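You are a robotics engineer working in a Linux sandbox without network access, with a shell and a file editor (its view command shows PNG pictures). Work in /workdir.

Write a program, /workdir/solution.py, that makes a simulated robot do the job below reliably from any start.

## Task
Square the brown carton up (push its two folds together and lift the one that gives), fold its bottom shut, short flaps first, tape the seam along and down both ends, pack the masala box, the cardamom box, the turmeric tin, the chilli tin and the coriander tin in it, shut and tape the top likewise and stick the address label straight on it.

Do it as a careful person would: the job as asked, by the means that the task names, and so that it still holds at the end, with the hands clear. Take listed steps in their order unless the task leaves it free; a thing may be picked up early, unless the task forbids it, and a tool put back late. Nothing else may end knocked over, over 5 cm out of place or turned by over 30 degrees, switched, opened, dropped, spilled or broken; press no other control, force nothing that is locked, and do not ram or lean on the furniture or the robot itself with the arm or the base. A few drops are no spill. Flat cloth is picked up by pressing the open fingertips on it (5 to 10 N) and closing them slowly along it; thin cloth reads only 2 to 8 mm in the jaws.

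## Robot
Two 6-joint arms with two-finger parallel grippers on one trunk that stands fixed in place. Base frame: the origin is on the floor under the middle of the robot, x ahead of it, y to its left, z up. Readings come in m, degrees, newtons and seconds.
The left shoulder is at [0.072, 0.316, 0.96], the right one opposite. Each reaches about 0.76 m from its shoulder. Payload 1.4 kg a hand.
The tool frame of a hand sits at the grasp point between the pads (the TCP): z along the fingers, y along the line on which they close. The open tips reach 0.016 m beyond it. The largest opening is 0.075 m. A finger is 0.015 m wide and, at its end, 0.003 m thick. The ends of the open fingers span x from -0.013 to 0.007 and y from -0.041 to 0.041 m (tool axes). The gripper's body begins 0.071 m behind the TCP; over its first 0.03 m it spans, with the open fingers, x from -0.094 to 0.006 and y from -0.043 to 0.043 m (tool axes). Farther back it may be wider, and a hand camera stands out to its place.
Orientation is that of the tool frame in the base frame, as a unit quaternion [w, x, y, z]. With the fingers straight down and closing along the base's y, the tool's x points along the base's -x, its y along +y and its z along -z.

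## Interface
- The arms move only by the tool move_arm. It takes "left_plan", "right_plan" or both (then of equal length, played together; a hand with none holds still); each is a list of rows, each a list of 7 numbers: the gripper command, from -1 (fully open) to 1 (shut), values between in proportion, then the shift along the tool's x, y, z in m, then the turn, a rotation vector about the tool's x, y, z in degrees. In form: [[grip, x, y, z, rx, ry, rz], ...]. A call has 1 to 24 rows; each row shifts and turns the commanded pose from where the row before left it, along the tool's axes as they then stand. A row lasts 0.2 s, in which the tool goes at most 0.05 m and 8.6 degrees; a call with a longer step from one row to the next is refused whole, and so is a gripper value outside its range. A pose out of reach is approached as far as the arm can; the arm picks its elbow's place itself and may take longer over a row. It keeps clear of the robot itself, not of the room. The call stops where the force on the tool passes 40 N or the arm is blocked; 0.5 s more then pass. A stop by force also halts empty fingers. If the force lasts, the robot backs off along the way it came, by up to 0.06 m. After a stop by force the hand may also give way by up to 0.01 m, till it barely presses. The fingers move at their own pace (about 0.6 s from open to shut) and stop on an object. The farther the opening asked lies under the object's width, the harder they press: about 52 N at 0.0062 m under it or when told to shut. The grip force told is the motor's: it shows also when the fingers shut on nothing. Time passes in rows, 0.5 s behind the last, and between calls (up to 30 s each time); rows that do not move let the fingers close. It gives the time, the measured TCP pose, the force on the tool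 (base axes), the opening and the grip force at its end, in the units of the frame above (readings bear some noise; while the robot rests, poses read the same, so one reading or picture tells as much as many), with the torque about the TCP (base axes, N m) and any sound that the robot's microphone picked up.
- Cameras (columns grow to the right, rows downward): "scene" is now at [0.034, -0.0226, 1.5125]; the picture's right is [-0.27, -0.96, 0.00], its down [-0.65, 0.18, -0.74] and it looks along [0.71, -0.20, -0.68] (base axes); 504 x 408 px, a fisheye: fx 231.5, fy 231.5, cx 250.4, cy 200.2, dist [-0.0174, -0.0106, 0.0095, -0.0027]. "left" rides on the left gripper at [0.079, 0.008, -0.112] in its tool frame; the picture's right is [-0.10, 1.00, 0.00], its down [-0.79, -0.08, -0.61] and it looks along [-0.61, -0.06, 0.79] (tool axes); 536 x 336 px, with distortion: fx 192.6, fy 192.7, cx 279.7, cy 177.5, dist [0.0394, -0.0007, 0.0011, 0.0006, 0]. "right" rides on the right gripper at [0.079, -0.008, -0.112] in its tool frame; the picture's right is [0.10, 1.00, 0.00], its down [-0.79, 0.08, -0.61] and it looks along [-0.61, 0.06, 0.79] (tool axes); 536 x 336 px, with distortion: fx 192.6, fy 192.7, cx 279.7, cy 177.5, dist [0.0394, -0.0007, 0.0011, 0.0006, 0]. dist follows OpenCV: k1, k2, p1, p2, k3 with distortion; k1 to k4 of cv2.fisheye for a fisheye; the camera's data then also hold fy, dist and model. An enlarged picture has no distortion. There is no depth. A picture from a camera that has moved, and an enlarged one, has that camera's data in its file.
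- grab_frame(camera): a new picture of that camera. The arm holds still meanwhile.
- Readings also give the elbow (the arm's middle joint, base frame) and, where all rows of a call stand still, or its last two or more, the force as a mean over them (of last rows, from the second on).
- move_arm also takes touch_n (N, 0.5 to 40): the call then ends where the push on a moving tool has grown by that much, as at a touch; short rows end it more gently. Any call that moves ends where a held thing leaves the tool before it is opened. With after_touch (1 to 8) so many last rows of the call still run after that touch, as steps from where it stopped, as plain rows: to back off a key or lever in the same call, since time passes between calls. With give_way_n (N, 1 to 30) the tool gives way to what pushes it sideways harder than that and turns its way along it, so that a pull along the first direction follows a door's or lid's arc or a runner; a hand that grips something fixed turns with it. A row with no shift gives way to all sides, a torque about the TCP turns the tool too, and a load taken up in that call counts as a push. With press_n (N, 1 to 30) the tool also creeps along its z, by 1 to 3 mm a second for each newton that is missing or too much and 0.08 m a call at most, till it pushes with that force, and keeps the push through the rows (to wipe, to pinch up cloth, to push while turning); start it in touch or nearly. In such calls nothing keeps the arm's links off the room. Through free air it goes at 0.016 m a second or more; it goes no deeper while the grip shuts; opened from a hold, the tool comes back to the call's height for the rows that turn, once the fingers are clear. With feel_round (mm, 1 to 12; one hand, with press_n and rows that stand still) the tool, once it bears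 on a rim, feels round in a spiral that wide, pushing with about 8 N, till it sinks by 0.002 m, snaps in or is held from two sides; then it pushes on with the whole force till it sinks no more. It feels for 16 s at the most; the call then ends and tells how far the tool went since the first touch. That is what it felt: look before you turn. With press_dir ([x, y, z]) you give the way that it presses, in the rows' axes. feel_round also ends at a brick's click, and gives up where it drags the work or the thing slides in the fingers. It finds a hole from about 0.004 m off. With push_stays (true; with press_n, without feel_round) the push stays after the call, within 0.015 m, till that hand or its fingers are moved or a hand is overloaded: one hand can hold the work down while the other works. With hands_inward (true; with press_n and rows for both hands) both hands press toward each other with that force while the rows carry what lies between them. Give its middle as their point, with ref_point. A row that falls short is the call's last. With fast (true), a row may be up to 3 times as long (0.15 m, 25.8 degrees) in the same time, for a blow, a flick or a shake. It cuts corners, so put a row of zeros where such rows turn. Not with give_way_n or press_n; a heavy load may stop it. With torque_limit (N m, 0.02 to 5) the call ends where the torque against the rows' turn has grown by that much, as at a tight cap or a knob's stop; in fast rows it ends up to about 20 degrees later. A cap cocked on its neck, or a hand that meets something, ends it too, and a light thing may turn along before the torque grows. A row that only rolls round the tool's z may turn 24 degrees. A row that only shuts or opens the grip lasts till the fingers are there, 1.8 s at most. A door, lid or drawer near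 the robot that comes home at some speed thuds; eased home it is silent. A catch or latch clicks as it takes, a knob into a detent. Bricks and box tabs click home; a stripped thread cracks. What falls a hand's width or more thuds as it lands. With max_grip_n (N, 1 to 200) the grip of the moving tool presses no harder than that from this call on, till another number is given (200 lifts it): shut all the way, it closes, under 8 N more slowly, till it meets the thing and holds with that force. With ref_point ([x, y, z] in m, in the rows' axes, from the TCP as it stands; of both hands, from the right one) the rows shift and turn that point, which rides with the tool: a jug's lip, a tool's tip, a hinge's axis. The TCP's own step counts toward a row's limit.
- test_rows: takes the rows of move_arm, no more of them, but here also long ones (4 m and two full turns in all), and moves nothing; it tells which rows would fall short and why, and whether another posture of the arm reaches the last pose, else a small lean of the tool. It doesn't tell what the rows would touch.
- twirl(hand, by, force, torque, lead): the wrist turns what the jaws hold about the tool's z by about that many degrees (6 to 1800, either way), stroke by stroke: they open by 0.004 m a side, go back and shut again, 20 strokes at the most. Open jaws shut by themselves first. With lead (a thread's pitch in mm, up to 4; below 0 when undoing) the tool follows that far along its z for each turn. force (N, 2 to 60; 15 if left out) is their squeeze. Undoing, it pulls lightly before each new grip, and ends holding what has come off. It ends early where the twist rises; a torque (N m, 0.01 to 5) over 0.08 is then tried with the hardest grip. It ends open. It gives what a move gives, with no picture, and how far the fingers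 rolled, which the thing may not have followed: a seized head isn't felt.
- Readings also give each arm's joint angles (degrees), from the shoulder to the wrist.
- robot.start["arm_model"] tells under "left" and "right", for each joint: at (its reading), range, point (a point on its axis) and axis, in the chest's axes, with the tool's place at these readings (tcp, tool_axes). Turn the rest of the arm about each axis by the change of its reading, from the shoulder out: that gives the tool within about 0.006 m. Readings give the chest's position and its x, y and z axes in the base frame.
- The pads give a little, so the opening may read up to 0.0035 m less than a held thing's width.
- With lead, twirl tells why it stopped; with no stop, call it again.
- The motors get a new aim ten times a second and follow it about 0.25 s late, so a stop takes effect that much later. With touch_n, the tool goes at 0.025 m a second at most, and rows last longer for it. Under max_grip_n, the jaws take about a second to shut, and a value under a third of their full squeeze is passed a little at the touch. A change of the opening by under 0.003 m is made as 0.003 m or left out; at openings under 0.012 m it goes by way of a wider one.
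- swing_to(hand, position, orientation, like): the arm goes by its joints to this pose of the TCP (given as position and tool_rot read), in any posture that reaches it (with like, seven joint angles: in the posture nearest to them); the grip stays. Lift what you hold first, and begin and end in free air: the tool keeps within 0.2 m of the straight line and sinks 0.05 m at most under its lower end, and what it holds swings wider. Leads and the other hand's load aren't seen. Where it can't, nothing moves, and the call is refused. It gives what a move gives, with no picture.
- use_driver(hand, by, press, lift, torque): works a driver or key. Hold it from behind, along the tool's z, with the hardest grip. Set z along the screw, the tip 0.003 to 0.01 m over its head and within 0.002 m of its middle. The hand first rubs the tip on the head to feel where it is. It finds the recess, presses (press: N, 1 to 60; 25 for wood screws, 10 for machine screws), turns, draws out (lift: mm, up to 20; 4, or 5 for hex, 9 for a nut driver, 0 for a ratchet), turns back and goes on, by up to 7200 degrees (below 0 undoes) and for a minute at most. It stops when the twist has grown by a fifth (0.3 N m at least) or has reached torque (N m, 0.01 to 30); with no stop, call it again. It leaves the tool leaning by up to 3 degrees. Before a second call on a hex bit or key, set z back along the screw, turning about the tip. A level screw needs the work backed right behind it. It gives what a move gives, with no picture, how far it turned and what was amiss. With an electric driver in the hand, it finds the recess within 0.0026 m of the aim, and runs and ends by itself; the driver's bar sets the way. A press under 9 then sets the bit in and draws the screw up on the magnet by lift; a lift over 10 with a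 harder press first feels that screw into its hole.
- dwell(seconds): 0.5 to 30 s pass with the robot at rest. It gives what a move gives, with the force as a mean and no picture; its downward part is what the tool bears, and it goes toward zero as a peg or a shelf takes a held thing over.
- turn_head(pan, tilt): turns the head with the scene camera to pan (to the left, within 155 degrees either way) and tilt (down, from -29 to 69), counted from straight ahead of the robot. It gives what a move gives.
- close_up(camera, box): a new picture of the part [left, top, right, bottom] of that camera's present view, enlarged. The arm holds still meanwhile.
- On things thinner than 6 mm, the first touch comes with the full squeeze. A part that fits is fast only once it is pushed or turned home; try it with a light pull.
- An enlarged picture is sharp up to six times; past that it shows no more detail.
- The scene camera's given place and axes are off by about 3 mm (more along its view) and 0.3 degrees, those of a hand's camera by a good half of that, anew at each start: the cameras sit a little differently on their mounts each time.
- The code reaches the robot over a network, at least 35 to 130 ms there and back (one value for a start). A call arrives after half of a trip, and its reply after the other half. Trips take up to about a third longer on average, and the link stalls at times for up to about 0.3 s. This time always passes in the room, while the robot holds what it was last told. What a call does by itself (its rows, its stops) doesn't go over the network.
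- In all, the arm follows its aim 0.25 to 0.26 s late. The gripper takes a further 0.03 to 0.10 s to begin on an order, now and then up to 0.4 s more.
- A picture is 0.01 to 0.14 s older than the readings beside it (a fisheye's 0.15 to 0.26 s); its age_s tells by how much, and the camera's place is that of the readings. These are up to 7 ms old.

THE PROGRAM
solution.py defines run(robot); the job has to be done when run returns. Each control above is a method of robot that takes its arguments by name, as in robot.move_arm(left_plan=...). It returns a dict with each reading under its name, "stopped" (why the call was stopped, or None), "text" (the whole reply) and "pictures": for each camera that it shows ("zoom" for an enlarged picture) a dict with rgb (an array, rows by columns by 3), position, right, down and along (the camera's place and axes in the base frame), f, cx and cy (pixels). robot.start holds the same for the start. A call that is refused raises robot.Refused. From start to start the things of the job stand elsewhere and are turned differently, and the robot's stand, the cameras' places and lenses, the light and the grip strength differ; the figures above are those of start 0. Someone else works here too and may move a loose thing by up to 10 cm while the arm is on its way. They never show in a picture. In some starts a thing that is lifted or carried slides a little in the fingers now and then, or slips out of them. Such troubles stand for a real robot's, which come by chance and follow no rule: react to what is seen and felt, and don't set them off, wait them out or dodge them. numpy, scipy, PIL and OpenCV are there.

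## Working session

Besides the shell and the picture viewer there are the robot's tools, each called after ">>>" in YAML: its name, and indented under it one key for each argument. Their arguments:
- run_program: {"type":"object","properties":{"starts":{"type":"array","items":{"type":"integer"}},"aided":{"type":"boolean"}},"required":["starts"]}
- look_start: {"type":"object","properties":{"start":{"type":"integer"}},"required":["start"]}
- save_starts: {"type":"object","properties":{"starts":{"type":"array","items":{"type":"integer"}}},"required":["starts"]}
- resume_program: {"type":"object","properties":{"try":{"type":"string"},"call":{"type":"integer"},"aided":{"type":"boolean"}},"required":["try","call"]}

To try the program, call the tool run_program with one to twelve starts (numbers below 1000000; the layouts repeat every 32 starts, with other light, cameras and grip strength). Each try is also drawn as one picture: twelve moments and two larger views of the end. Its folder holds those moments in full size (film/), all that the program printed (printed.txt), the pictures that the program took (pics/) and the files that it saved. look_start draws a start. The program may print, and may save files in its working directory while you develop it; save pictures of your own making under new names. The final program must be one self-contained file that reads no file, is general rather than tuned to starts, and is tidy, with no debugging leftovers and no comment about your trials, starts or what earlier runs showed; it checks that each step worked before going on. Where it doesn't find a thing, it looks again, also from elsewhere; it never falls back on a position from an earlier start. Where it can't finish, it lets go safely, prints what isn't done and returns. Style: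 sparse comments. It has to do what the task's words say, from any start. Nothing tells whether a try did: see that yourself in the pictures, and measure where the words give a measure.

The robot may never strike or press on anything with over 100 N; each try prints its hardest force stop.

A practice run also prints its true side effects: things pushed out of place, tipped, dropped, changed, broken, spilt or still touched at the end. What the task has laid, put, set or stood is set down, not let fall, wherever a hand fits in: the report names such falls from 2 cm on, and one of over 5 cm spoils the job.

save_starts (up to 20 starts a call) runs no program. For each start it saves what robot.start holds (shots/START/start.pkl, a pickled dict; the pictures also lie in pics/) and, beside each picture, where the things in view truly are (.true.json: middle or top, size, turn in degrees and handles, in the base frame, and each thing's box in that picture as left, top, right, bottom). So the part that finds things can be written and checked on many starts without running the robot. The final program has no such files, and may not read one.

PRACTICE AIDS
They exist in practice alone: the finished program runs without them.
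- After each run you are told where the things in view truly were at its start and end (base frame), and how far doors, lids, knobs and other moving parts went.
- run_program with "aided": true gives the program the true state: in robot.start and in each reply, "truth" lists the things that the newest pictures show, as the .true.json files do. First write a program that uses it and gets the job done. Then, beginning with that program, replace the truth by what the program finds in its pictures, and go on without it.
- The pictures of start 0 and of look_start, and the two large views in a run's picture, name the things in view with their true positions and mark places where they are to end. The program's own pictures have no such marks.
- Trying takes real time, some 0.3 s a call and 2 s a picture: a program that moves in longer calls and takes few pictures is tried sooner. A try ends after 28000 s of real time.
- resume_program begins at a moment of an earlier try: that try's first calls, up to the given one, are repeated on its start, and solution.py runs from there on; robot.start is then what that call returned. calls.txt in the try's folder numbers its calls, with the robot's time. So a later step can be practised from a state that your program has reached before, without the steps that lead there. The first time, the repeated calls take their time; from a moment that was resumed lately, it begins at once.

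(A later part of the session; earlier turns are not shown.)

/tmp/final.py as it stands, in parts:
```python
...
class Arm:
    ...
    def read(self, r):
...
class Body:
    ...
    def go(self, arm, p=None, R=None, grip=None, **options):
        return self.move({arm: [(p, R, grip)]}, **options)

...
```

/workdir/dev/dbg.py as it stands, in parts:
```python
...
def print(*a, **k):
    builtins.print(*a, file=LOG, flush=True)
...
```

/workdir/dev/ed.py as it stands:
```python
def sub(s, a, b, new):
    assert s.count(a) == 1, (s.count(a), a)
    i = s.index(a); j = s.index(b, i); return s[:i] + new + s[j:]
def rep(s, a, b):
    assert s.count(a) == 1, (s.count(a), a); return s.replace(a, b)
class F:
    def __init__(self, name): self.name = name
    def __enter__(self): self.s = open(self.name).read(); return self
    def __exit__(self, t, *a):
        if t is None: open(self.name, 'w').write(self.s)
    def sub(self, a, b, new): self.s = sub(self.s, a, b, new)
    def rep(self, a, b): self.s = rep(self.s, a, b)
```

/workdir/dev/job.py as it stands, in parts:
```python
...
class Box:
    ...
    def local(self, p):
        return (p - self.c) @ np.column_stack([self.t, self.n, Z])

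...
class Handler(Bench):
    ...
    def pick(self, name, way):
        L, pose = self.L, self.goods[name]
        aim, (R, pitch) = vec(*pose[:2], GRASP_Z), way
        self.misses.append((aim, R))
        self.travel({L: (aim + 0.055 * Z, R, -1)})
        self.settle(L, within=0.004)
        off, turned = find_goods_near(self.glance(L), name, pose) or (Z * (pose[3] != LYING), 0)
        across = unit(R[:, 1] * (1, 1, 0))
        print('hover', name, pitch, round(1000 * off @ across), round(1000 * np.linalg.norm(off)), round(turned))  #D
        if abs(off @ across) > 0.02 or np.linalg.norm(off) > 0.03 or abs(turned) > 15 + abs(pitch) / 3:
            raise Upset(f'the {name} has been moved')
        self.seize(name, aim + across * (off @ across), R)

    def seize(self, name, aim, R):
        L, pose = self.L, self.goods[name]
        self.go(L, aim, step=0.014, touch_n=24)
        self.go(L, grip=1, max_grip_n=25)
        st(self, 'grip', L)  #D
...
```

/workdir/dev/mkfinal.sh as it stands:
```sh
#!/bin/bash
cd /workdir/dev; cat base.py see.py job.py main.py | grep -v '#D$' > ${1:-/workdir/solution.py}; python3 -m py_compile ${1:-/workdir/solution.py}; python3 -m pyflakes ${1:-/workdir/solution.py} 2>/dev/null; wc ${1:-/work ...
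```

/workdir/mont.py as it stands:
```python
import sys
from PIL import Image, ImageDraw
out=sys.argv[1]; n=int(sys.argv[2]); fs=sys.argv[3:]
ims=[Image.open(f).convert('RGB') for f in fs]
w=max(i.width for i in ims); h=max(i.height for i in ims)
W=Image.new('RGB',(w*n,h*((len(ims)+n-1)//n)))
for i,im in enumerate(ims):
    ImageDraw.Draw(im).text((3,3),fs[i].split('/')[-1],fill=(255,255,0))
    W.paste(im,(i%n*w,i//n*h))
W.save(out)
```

```bash
cd /workdir/dev; sed -n 1576,1830p job.py; tail -30 /workdir/runs/153_start250/calls.txt | cut -c1-260; ls /workdir/runs/153_start250 | tail -20
```

```text
class Packer(Taper):
    def free_slot(self, name):
        """Place along and across the carton, and pitch of the hand, with room for the thing and the fingers."""
        size = GOODS[name][0]
        slots = np.array([(s + a, w + b, pitch, 0.01 * k + np.hypot(a, b)) for k, (s, w, pitch) in enumerate(TIN_SLOTS if size is TIN else PACKET_SLOTS)
                          for a in np.arange(-0.006, 0.031, 0.003) * -np.sign(s - 0.03) for b in np.arange(-0.036, 0.037, 0.003)])
        slots = slots[(np.abs(slots[:, 0]) < 0.105 - size[0] / 2) & (np.abs(slots[:, 1]) < 0.0365)]
        outline = np.vstack([(RING if size is TIN else CORNERS) * size, [(-0.008, k * (size[1] / 2 + 0.004), 0) for k in (-1, 0, 1)]])
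        points = self.box.c + (slots[:, None, :2] + outline[:, :2]) @ np.array([self.box.t, self.box.n])
        points[..., 2] = TABLE + 0.018
        room = np.min([np.ones(len(slots))] + [outside(points, *k).min(1) for blocks in self.inside.values() for k in blocks], axis=0)
        k = np.argmin(slots[:, 3] + 12 * np.maximum(0.004 - room, 0))
        print('slot', name, mm(slots[k, :2]), mm([room[k]]))  #D
        return (*slots[k, :2], int(slots[k, 2]))

    def sight_held(self, name, hang):
        L = self.L
        ahead = find_held(self.look(L.p, 50), name, vec(*L.p[:2], self.box.yaw), L.p[2] - hang)
        if ahead is None:
            raise Upset(f'the {name} is not to be seen in the hand')
        print('held', mm((ahead, 0)), thing(self, name) and mm(self.box.local(np.array(thing(self, name)['centre'])) - self.box.local(L.p)))  #D
        return np.clip(ahead, -0.015, 0.022)

    def take_from_table(self, name, pitch):
        self.see_goods(name)
        pitches = sorted(range(0, pitch + 11, 4), key=lambda a: abs(a - pitch))
        if (way := self.grasp(name, pitches)) is None:
            self.set_aside(name, BENCH_ZONES)
            self.rest()
            self.see_goods(name)
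            if (way := self.grasp(name, pitches)) is None:
                raise Failed(f'the {name} cannot be taken upright')
        self.pick(name, way)

    def take_from_carton(self, name, pitch):
        """What has slipped in is taken up again, to be set down in its place."""
        L, solid, gap = self.L, self.blocks['carton'], GOODS[name][0][1] + 0.016
        self.blocks['carton'] = sum(self.inside.values(), self.box.walls())
        if (way := self.grasp(name, sorted(range(0, 37, 6), key=lambda a: abs(a - pitch)), (0, -8, 8, -16, 16), gap)) is None:
            raise Failed(f'the {name} has slipped into the carton')
        R = way[0]
        aims = vec(*self.goods[name][:2], GRASP_Z + 0.004) + np.outer((0, -0.002, 0.002, -0.004, 0.004), R[:, 1])
        aim = aims[self.rooms(L, L.chain.ik(aims, np.array([R] * len(aims)))[0], gap)['carton'].clip(None, 0.003).argmax()]
        print('retake', way[1], mm(self.box.local(aim)), mm(self.box.local(self.box.c + R[:, 2])), mm(self.box.local(self.box.c + R[:, 1])), mm(self.rooms(L, L.chain.ik(aim, R)[0], gap)['carton']))  #D
        self.blocks['carton'], over = solid, aim + 0.165 * Z + lifted(self.box.c - aim, 0) * 0.25
        self.misses.append((aim, R))
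        self.travel({L: (over, L.leant(over, R, 8), opening(gap))})
        self.go(L, over - 0.055 * Z, R, step=0.02)
        self.settle(L)
        self.move({L: [(over - 0.11 * Z,), (aim + 0.04 * Z,)]}, step=0.015)
        self.seize(name, aim, R)
        L.put_back = partial(self.set_down_here, L)
        self.move({L: [(over - 0.055 * Z,), (over, L.leant(over, R, 8))]}, step=0.02)

    def pack_one(self, name):
        L, box = self.L, self.box
        take = self.take_from_carton if self.inside.pop(name, None) else self.take_from_table
        s, w, pitch = self.free_slot(name)
        self.lowered = False
        take(name, pitch)
        R = rot(box.t, -250 * w) @ yawed(box.yaw + 180) @ rot(Y, -pitch) @ down()
        hang = GRASP_Z - TABLE + 0.00025 * pitch
        spot = lifted(box.at(s, w), TABLE + 0.011 + hang)
        inward = lifted(box.c - spot, 0) * 0.25
        over = spot + inward + 0.165 * Z
        self.travel({L: (over, L.leant(over, R, 8))})
        self.go(L, spot + inward + 0.11 * Z, R, step=0.02)
        self.settle(L)
        spot = spot - self.sight_held(name, hang) * box.t
        self.move({L: [(spot + inward + 0.055 * Z, R), (spot + 0.045 * Z,)]}, step=0.015)
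        self.lowered = True
        self.put(spot, L.gap + 0.012)
        intrue(self, name, s, w)  #D
        self.move({L: [(spot + 0.045 * Z,), (spot + inward + 0.11 * Z,), (over, L.leant(over, R, 8))]}, step=0.025)

    def packed(self, name):
        self.see_open(np.maximum(self.flaps, -38))
        for other in {name, *self.inside}:
            overturned = other == name and self.goods[name][3] == OVERTURNED
            if (pose := find_packed(self.picture, other, (*self.box.c[:2], self.box.yaw), RIM, overturned)) is not None:
                self.inside[other] = goods_blocks(other, pose)
                if other == name:
                    self.note(name, pose)
                    if not self.lowered: print('SLIPPED IN', name, mm(self.box.local(pose[:3])[:2]), pose[2:].round()), intrue(self, name, 0, 0)  #D
        return name in self.inside and self.lowered

    def pack(self):
        self.inside = {}
        for name in GOODS:
            self.until(partial(self.packed, name), f'the {name} is not in its place in the carton', self.pack_one, name)
            del self.goods[name]
            self.blocks.pop(name, None)


ASIDE = -0.022
PINCHES = [(pitch, skew, side) for pitch in (45, 40, 35, 30) for skew in (0, 15, -15, 30, 38) for side in (1, -1)]
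PEEL = vec(-0.04, 0, 0.09)


def pinch_pose(tip, yaw, pitch, skew=0, side=1):
    """Jaws that close on a level sheet, with their ends at tip. Skew and the camera's side leave the plane of the pads as it is."""
    R = yawed(yaw) @ rot(Y, 90 - pitch) @ yawed(skew * side) @ tool(X, side * Y)
    return tip - 0.016 * R[:, 2], R


class Job(Packer):
    def return_gun(self):
        self.bring_gun(self.gun_home, 2)

    def turn_box(self):
        self.place_box((*BENCH[:2], 208), 0.03, 7)

    def label_end(self, depth, pinch):
        return pinch_pose(lifted(self.label, LABEL_Z) - (LABEL[0] / 2 - depth) * yawed(self.label[2]) @ X, self.label[2], *pinch)

    def pinch_worth(self, pinch):
        pitch, skew, side = pinch
        p, Q = self.label_end(0.013, pinch)
        poses = [(p + d, Q) for d in (0, -0.04 * Q[:, 2], yawed(self.label[2]) @ PEEL)] + [pinch_pose(self.box.at(0.04, ASIDE, 0.03), self.box.yaw - 180, 58, skew, side)]
        q, margin = self.R.chain.ik(*map(np.array, zip(*poses)))
        ease = min(margin.min() / 7, self.room(self.R, q, 0.045, ignore=('feeder', 'carton')).min() / 0.012, 1)
        return ease - (45 - pitch) / 40 - abs(skew) / 200 + side / 20

    def pinch_label(self, middle, depth):
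        """Closes the right fingers on the end that juts from the feeder; that bends it upward."""
        R = self.R
        aim, Q = self.label_end(depth, self.pinch)
        self.travel({R: (aim - 0.04 * Q[:, 2], Q, opening(0.045))})
        self.settle(R)
        seen = find_label_near(self.without_arms(self.glance(R), 0.001), self.label)
        print('label hover', seen is not None and mm((seen - middle) @ yawed(self.label[2])))  #D
        if seen is None or np.linalg.norm(seen - middle) > 0.028:
            raise Upset('the label has been moved')
        self.move({R: [(aim + seen - middle - back * Q[:, 2],) for back in (0.02, 0)]}, step=0.01)
        self.settle(R)
        self.go(R, grip=opening(0.014), max_grip_n=200, strict=False)
        self.go(R, R.cp + 0.01 * Z, grip=1, rest=3, strict=False)
        st(self, 'label', R)  #D
        return R.gap < 0.008

    def peel_label(self):
        R = self.R
        R.let_go()
        middle, self.pinch = lifted(self.label, LABEL_Z), max(PINCHES, key=self.pinch_worth)
        print('pinch', self.pinch, round(self.pinch_worth(self.pinch), 2))  #D
        if not (self.pinch_label(middle, 0.013) or self.pinch_label(middle, 0.007)):
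            raise Upset('the fingers close on the feeder')
        clear = R.p + yawed(self.label[2]) @ PEEL
        if self.go(R, clear, step=0.012, strict=False):
            self.go(R, clear, step=0.012)
        st(self, 'peeled', R)  #D
        R.load = np.array([[x, 0, z, 0.015] for x in (-0.025, 0.025) for z in (0.03, 0.06, 0.1)])

    def take_label(self):
        """The label is too thin to show in the opening, so only a look tells whether it has come along."""
        try:
            self.see_feeder()
        except Failed:
            if not len(self.R.load):
                raise
        else:
            self.peel_label()

    def label_hold(self, ahead, h):
        return pinch_pose(self.box.at(-ahead, ASIDE, h), self.box.yaw - 180, 58, *self.pinch[1:])

    def aim_label(self):
        """Steers the hanging label over its place, by sight."""
        R, box = self.R, self.box
        p, Q = self.label_hold(-0.02, 0.11)
        self.travel({R: (p, Q)})
        self.settle(R)
        edge = box.at(0.0293, ASIDE, 0.116)
        for _ in range(4):
            pic = self.look(box.at(0, ASIDE, 0.05), 45)
            pic.free[:] = 1 - (self.card_in(pic) > pic.mask(box_shape((*box.c[:2], box.yaw, 0, 90, 90, 90, 90), RIM)))
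            seen = find_held_label(pic, edge, box.yaw - 180)
            tr(self, 'address label')  #D
            if seen is None:
                raise Upset('the label is not in the hand')
            off, turned = lifted(seen - edge, 0), seen[2] - box.yaw + 180
            if np.linalg.norm(off) < 0.007 and abs(turned) < 2:
                return
            R.trim, R.twist = R.trim - off, yawed(-turned) @ R.twist
            self.go(R, rest=1)

    def dab(self, at, force, gap=0.0):
        """The left fingertips press on the top."""
        Q = tool(-Z - 0.6 * self.box.n, self.box.n)
        return (*fingertip(self.L, at, Q, -force * Z)[:2], opening(gap))

    def press_label(self, s, w):
        over = self.dab(self.box.at(s, w, 0.045), 0, 0.03)
        self.travel({self.L: over})
        self.settle(self.L)
        self.move({self.L: [self.dab(self.box.at(s, w, 0.002), 8, 0.03)]}, step=0.008, rest=1)
        st(self, 'dab', self.L)  #D
        return over

    def lay_label(self):
        """The free end lands first and the left hand presses it on; then the right hand lets go."""
        L, R, box = self.L, self.R, self.box
        self.take_label()
        self.aim_label()
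        for way in ((-0.02, 0.075), (-0.021, 0.062), (-0.03, 0.048), (-0.039, 0.035), (-0.044, 0.024)):
            self.move({R: [self.label_hold(*way)]}, step=0.008, rest=1)
        over = self.press_label(-0.028, ASIDE)
        R.let_go()
        self.go(R, R.cp + 0.006 * Z, grip=opening(0.015))
        self.go(R, R.cp + 0.04 * box.t, step=0.006)
        self.go(R, R.cp + 0.03 * box.t + 0.05 * Z)
        self.rest(R)
        self.move({L: [over]}, step=0.015)

    def labelled(self):
        self.persist(self.rest)
        self.see_box(RIM, (90, 90, 90, 90))
        self.stuck, fits = find_stuck_label(self.picture, vec(*self.box.at(0, ASIDE)[:2], self.box.yaw), RIM + 0.003)
        print('label', mm(self.box.local(self.stuck)[:2]), round(wrap(self.stuck[2] - self.box.yaw, 180), 1), round(fits, 2)), tr(self, 'address label', 'brown carton')  #D
        return fits > 0.6

    def smooth_label(self):
        s, w, _ = self.box.local(self.stuck)
        for d in (0.038, 0, -0.038):
            self.move({self.L: [self.press_label(s + d, w)]}, step=0.015)

    def stick_label(self):
        self.until(self.labelled, 'the label is not on the carton', self.lay_label)
        self.persist(self.smooth_label)
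        if not self.labelled() or abs(wrap(self.stuck[2] - self.box.yaw, 180)) > 8:
            raise Failed('the label does not lie straight')

    def give_up(self):
        for last in (self.back_off, *(partial(self.set_down_here, a) for a in (self.L, self.R) if len(a.load)), self.rest):
            with suppress(Failed, Upset, self.robot.Refused):
                last()
440 949.7 s move_arm
441 950.7 s move_arm
442 950.8 s grab_frame
443 953.8 s move_arm
444 955.8 s move_arm
445 956.8 s move_arm
446 962.2 s move_arm
447 963.4 s move_arm
448 964.4 s move_arm
449 965.4 s move_arm
450 966.4 s move_arm
451 967.4 s move_arm
452 968.4 s move_arm
453 969.4 s move_arm
454 970.8 s move_arm
455 976.1 s move_arm
456 976.2 s close_up
457 981.7 s move_arm
458 984.9 s move_arm
459 986.1 s move_arm
460 987.2 s move_arm
461 989.0 s move_arm
462 991.3 s move_arm
463 993.1 s move_arm
464 995.4 s move_arm
465 999.1 s move_arm
466 1002.3 s move_arm
467 1002.4 s close_up
468 1003.4 s close_up
469 1004.8 s close_up
p056_pick.png
p057_sight_held.pkl
p057_sight_held.png
p058_see_box.pkl
p058_see_box.png
p059_see_goods.pkl
p059_see_goods.png
p060_pick.pkl
p060_pick.png
p061_see_box.pkl
p061_see_box.png
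p062_see_box.pkl
p062_see_box.png
p063_see_box.pkl
p063_see_box.png
p064_stages.pkl
p064_stages.png
pics
printed.txt
solution.py
```

```bash
cd /workdir; tail -25 runs/153_start250/log.txt | cut -c1-400; python3 mont.py /tmp/m.png 3 runs/153_start250/p061_see_box.png runs/153_start250/p062_see_box.png runs/153_start250/p064_stages.png; grep -h retake runs/15[23]_*/log.txt
```

```text
   put l t900 505,13,784 e 1,0,5 F -1,-2,2 gap 46.6
   inside cardamom box -4,0,-1 0 0
seen box 434,18 150,0,-38,-34,-47,-38 err 3,-5 1.1 90
slot turmeric tin 74,-33 61
hover turmeric tin 4 -2 6 0
   grip l t920 447,414,767 e 1,3,-1 F -2,0,1 gap 52.2
held 7,0 9,1,-8
   put l t935 353,28,787 e -7,5,13 F 0,0,18 gap 52.2
   inside turmeric tin 3,2,2 -11 0
seen box 434,4 146,0,-38,-36,-44,-39 err 2,-4 0.7 90
slot chilli tin 74,33 9
hover chilli tin 4 -2 8 0
   grip l t956 267,299,768 e 4,0,0 F -1,0,1 gap 52.2
   [t=968.4] heard: thud
UPSET pack_one HACK drop chilli tin
seen box 434,5 146,0,-38,-37,-44,-39 err 2,-3 0.7 90
SLIPPED IN chilli tin 13,39 [146.   0.]
   inside chilli tin 11,40,0 -15 5
AGAIN the chilli tin is not in its place in the carton
slot chilli tin 74,33 9
retake 0 16,36,-71 0,0,-1000 -697,717,0 -11
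   [t=991.3] STOP stopped in row 3 (left hand): the force on the tool changed by as much as was asked
UPSET pack_one stopped in row 3 (left hand): the force on the tool changed by as much as was asked; the commanded pose now lies on the row's line, as far along as the tool got
FAILED pack the carton is not to be seen
   T: bbf=90 brown carton -36,518,941/149/87 btf=-40 fbf=90 lbf=90 ltf=-34 rtf=-38
retake 18 -11,-19,-72 -303,-147,-942 -67,989,-132 3
retake 0 60,45,-71 0,0,-1000 -861,508,0 -4
retake 24 -43,24,-71 -407,-9,-914 -23,1000,0 -9
retake 24 -43,23,-71 -407,-4,-914 -10,1000,0 -8
retake 36 -43,20,-71 -547,214,-809 365,931,0 -6
retake 0 64,-36,-71 0,0,-1000 789,615,0 -3
retake 0 69,-30,-72 -99,-257,-961 345,897,-276 4
retake 24 -53,-31,-72 -405,-132,-905 -39,991,-127 -8
retake 24 -22,41,-72 -430,210,-878 -41,967,252 -12
retake 18 -13,-43,-72 -300,-272,-914 -73,962,-262 -11
retake 6 21,6,-71 -104,-12,-995 -116,993,0 3
retake 24 -56,-33,-72 -407,-125,-905 -22,992,-127 -11
retake 0 70,-49,-71 0,0,-1000 819,574,0 -11
retake 18 -7,36,-72 -297,276,-914 85,961,262 -4
retake 0 68,-15,-71 0,0,-1000 339,941,0 2
retake 24 -43,28,-72 -419,77,-905 -94,987,127 -7
retake 12 14,10,-71 -116,-173,-978 -831,556,0 -13
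retake 12 19,9,-71 -192,-80,-978 -386,923,0 -1
retake 24 -61,-21,-71 -406,24,-914 59,998,0 -7
retake 24 -62,-26,-71 -406,23,-914 56,998,0 -12
retake 36 -63,-20,-71 -557,-187,-809 -319,948,0 -5
retake 0 68,-48,-71 0,0,-1000 831,557,0 -9
retake 0 69,-43,-71 0,0,-1000 785,620,0 -8
retake 0 66,-36,-72 -90,-261,-961 314,908,-276 -3
retake 24 -57,24,-71 -406,-21,-914 -51,999,0 -10
retake 24 -57,20,-71 -406,-19,-914 -47,999,0 -7
retake 36 -59,19,-71 -555,193,-809 329,944,0 -4
retake 0 64,47,-71 0,0,-1000 -857,516,0 -6
retake 0 16,36,-71 0,0,-1000 -697,717,0 -11
retake 24 -37,-15,-71 -407,7,-914 17,1000,0 0
retake 18 2,36,-71 -300,272,-914 73,962,262 -4
retake 24 -25,22,-71 -406,18,-914 45,999,0 -9
retake 24 -23,16,-71 -383,-136,-914 -334,943,0 -5
retake 6 12,24,-71 -90,-54,-995 -516,857,0 -5
```

View /tmp/m.png

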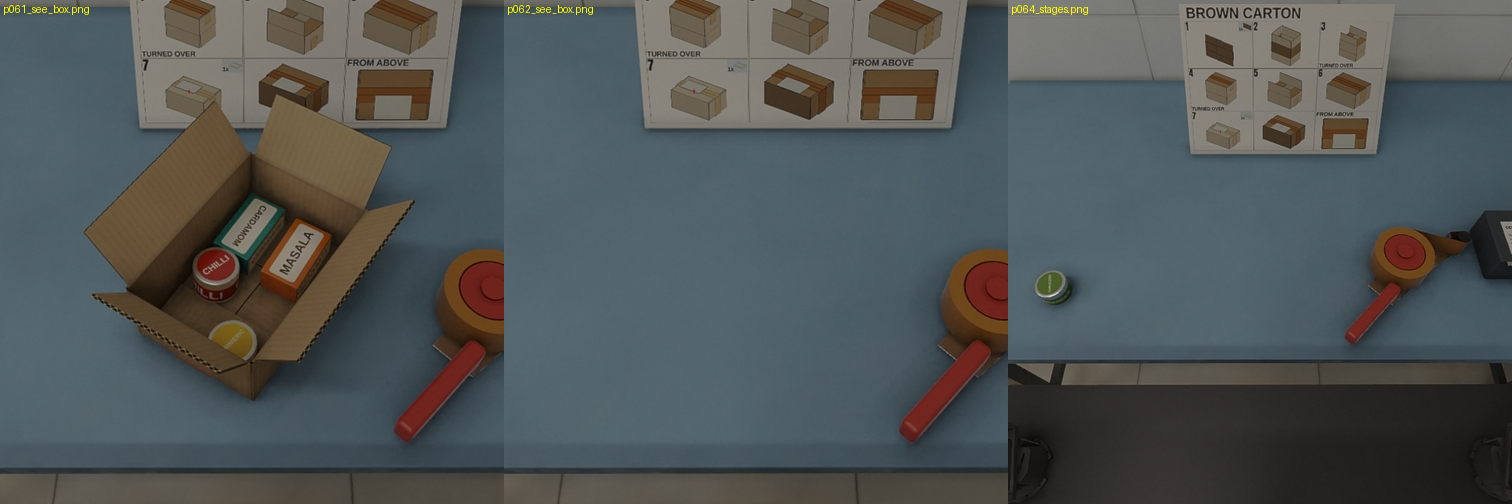

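```bash
cd /workdir/dev; grep -n "^def \|^class " see.py | tr '\n' ' ' | cut -c1-3000; echo; sed -n '/^def label_shape/,$p' see.py | head -120; grep -h "^label " /workdir/runs/153_*/log.txt /workdir/runs/151_*/log.txt | grep -v hover
```

```text
14:def placed(parts, pose, z=TABLE): 19:def summit(worth, guesses, steps, rounds=5, keep=1): 40:class Picture(View): 131:def find_mount(pic): 151:def find_table(pic): 173:def goods_shape(name, pose, base=TABLE): 179:def goods_colour(pic, name): 189:def bare_metal(pic): 194:def with_tilt(pic, own, pose): 204:def find_goods(pic, name, where, overturned=False): 217:def find_goods_near(pic, name, pose): 230:def find_held(pic, name, near, base): 242:def find_packed(pic, name, box, rim, overturned): 269:def gun_frame(pose): 277:def find_gun(pic, where, guesses=None): 288:def gun_scores(pic): 294:def gun_masks(pic, pose): 303:def find_fallen_gun(pics, guesses=None): 322:def gun_red(pic): 326:def find_grip(pic, p, R, grip): 342:def find_label(pic, where): 358:def find_flat(pic, where): 374:def find_outline(pic, at, out, span): 384:def find_zeros(arm, views, flat): 408:def tube_shape(pose): 416:def carton_places(pic, score, z, near): 420:def find_tube(pic, near): 428:def box_shape(pose, rim): 440:def carton_score(pic): 444:def upended_shape(pose): 449:def find_upended(pic, near): 456:def find_box(pic, near, rim, flaps, span=45): 468:def flaps_raised(pic, pose, rim): 475:def tape_along(pic, pose, rim): 483:def evenly_lit(pic, parts): 488:def find_label_near(pic, near): 501:def label_shape(edge, yaw): 508:def paper(pic): 514:def find_held_label(pic, edge, yaw): 526:def find_stuck_label(pic, near, z): 

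def label_shape(edge, yaw):
    """The label leads off from the middle of its held edge and droops."""
    s, c = sincos(48 - 30 * np.linspace(0.93, 0.07, 7) ** 3)
    spine = np.vstack([np.zeros(3), np.cumsum(np.c_[c, 0 * c, -s], 0) * LABEL[0] / 7])
    return placed([np.array([p + k * LABEL[1] * Y for p in pair for k in (-0.5, 0.5)]) for pair in zip(spine, spine[1:])], (*edge[:2], yaw), edge[2])


def paper(pic):
    """Speaks for the printed label or for the carton at each pixel."""
    white = cv2.morphologyEx(((pic.val > 0.42) & (pic.sat < 0.24) & (pic.table < 0.1)).astype(np.uint8), cv2.MORPH_CLOSE, np.ones((7, 7), np.uint8))
    return np.where(white, 1, -np.abs(pic.card()))


def find_held_label(pic, edge, yaw):
    """The middle of the held edge, and the yaw."""
    score = paper(pic) - 0.1

    def shape(x):
        return label_shape(edge + (*x[:2], 0), yaw + x[2])

    x = pic.fit(score, shape, [(a, b, 0) for a in (-0.012, 0, 0.012) for b in (-0.012, 0, 0.012)], (0.004, 0.004, 3), 5, 4)
    print('held label', x.round(3), pic.share(score, shape(x)))  #D
    return vec(*(edge[:2] + x[:2]), yaw + x[2]) if pic.share(score, shape(x)) > 0.4 else None


def find_stuck_label(pic, near, z):
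    score = paper(pic)
    guesses = [near + (x, y, a) for x in (-0.03, 0, 0.03) for y in (-0.03, 0, 0.03) for a in (-15, 0, 15)]
    pose = pic.fit(score, lambda x: placed([CORNERS * LABEL], x, z), guesses, (0.008, 0.008, 4))
    return pose, pic.share(score, placed([CORNERS * LABEL], pose, z))
label -293,-194 -3.9 1.0
label 9,-30 -2.4 0.98
label 9,-30 -2.2 0.98
label -289,-216 -7.5 0.97
label 2,-28 -1.1 1.0
label 2,-29 -1.8 0.99
label -23,56 16.1 -0.22
label 13,-21 -0.8 0.99
label 13,-21 -0.5 0.99
label -259,-196 -7.9 1.0
label 2,-27 0.8 0.99
label 2,-27 0.7 0.99
label -275,-122 -6.6 0.95
label -296,-138 -1.8 0.87
label -2,-28 -0.9 0.99
label -2,-28 -0.8 0.99
label 9,-27 -3.1 0.99
label 9,-26 -3.4 0.99
label 10,-22 -0.9 0.98
label 9,-22 -0.5 0.97
label 2,-26 -1.8 1.0
label 2,-27 -2.1 1.0
label 5,-26 -1.4 0.97
label 4,-26 -1.8 0.96
label 6,-22 -1.6 0.97
label 6,-22 -2.2 0.96
label 4,-29 -1.6 0.98
label 2,-29 -1.7 0.98
label -7,-24 -0.2 0.99
label -7,-24 -0.1 0.98
label -1,-24 -0.5 0.96
label -1,-24 -0.5 0.96
label 2,-26 -0.3 0.99
label 2,-26 0.1 0.99
label -1,-29 -0.5 0.98
label -2,-29 -1.1 0.97
label 8,-26 -1.8 0.95
label 7,-26 -2.9 0.96
```

```bash
cd /workdir/dev; cp job.py old/job_c22.py; cp see.py old/see_c22.py; python3 - <<'EOF'
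from ed import *
with F('job.py') as f:
    f.rep("        return fits > 0.6\n\n    def smooth_label", "        return fits > 0.6 and np.abs(self.box.local(self.stuck)[:2]).max() < 0.06\n\n    def smooth_label")
    f.rep("""        self.seize(name, aim + across * (off @ across), R)

    def seize(self, name, aim, R):
        L, pose = self.L, self.goods[name]
        self.go(L, aim, step=0.014, touch_n=24)
""", """        self.seize(name, aim + across * (off @ across), R)

    def seize(self, name, aim, R, strict=True):
        L, pose = self.L, self.goods[name]
        self.go(L, aim, step=0.014, touch_n=24, strict=strict)
""")
    f.rep("        self.seize(name, aim, R)\n        L.put_back = partial", "        self.seize(name, aim, R, strict=False)\n        L.put_back = partial")
EOF
./mkfinal.sh /tmp/final.py; grep -c '#' /tmp/final.py; grep -n '#' /tmp/final.py | head; grep -n "print" /tmp/final.py; python3 -m pyflakes /tmp/final.py; python3 - <<'EOF'
import ast,re
src=open('/tmp/final.py').read()
t=ast.parse(src)
names=[n.name for n in ast.walk(t) if isinstance(n,(ast.FunctionDef,ast.ClassDef))]
for n in t.body:
    if isinstance(n,ast.Assign):
        for x in ast.walk(n.targets[0]):
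            if isinstance(x,ast.Name): names.append(x.id)
print([n for n in names if len(re.findall(r'\b'+n+r'\b',src))<2])
attrs={n.attr for n in ast.walk(t) if isinstance(n,ast.Attribute) and isinstance(n.ctx,ast.Store)}
loads={n.attr for n in ast.walk(t) if isinstance(n,ast.Attribute) and isinstance(n.ctx,ast.Load)}
print(attrs-loads)
import builtins
stores={n.id for n in ast.walk(t) if isinstance(n,ast.Name) and isinstance(n.ctx,ast.Store)}|set(names)|{a.arg for a in ast.walk(t) if isinstance(a,ast.arg)}
print({n.id for n in ast.walk(t) if isinstance(n,ast.Name) and isinstance(n.ctx,ast.Load)}-stores-set(dir(builtins)))
for fn in ast.walk(t):
    if isinstance(fn,ast.FunctionDef):
        s={n.id for n in ast.walk(fn) if isinstance(n,ast.Name) and isinstance(n.ctx,ast.Store)}|{a.arg for a in ast.walk(fn) if isinstance(a,ast.arg)}
        l={n.id for n in ast.walk(fn) if isinstance(n,ast.Name) and isinstance(n.ctx,ast.Load)}
        if s-l-{'_','self'}: print(fn.name,s-l-{'_','self'})
print(max(len(l) for l in src.split('\n')))
EOF
```

```text
  2702  17650 134982 /tmp/final.py
0
610:    """Outline at x, y, yaw and tilt. Of a lying tin only the printed band counts, as its ends mirror the table."""
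940:    """Speaks for the printed label or for the carton at each pixel."""
2699:            print(f'Stopped: {trouble}. Not done: {", ".join(name for name, _ in steps)}.')
2702:    print('The carton is packed, taped and labelled.')
['run']
{'torque'}
{'lru_cache', 'trouble', 'partial', 'np', 'cv2', 'least_squares', 'suppress', 'copy', 'Rot'}
subdivided {'rows'}
take_gun {'q'}
reach_flaps {'R'}
170
python3.13: No module named pyflakes
```

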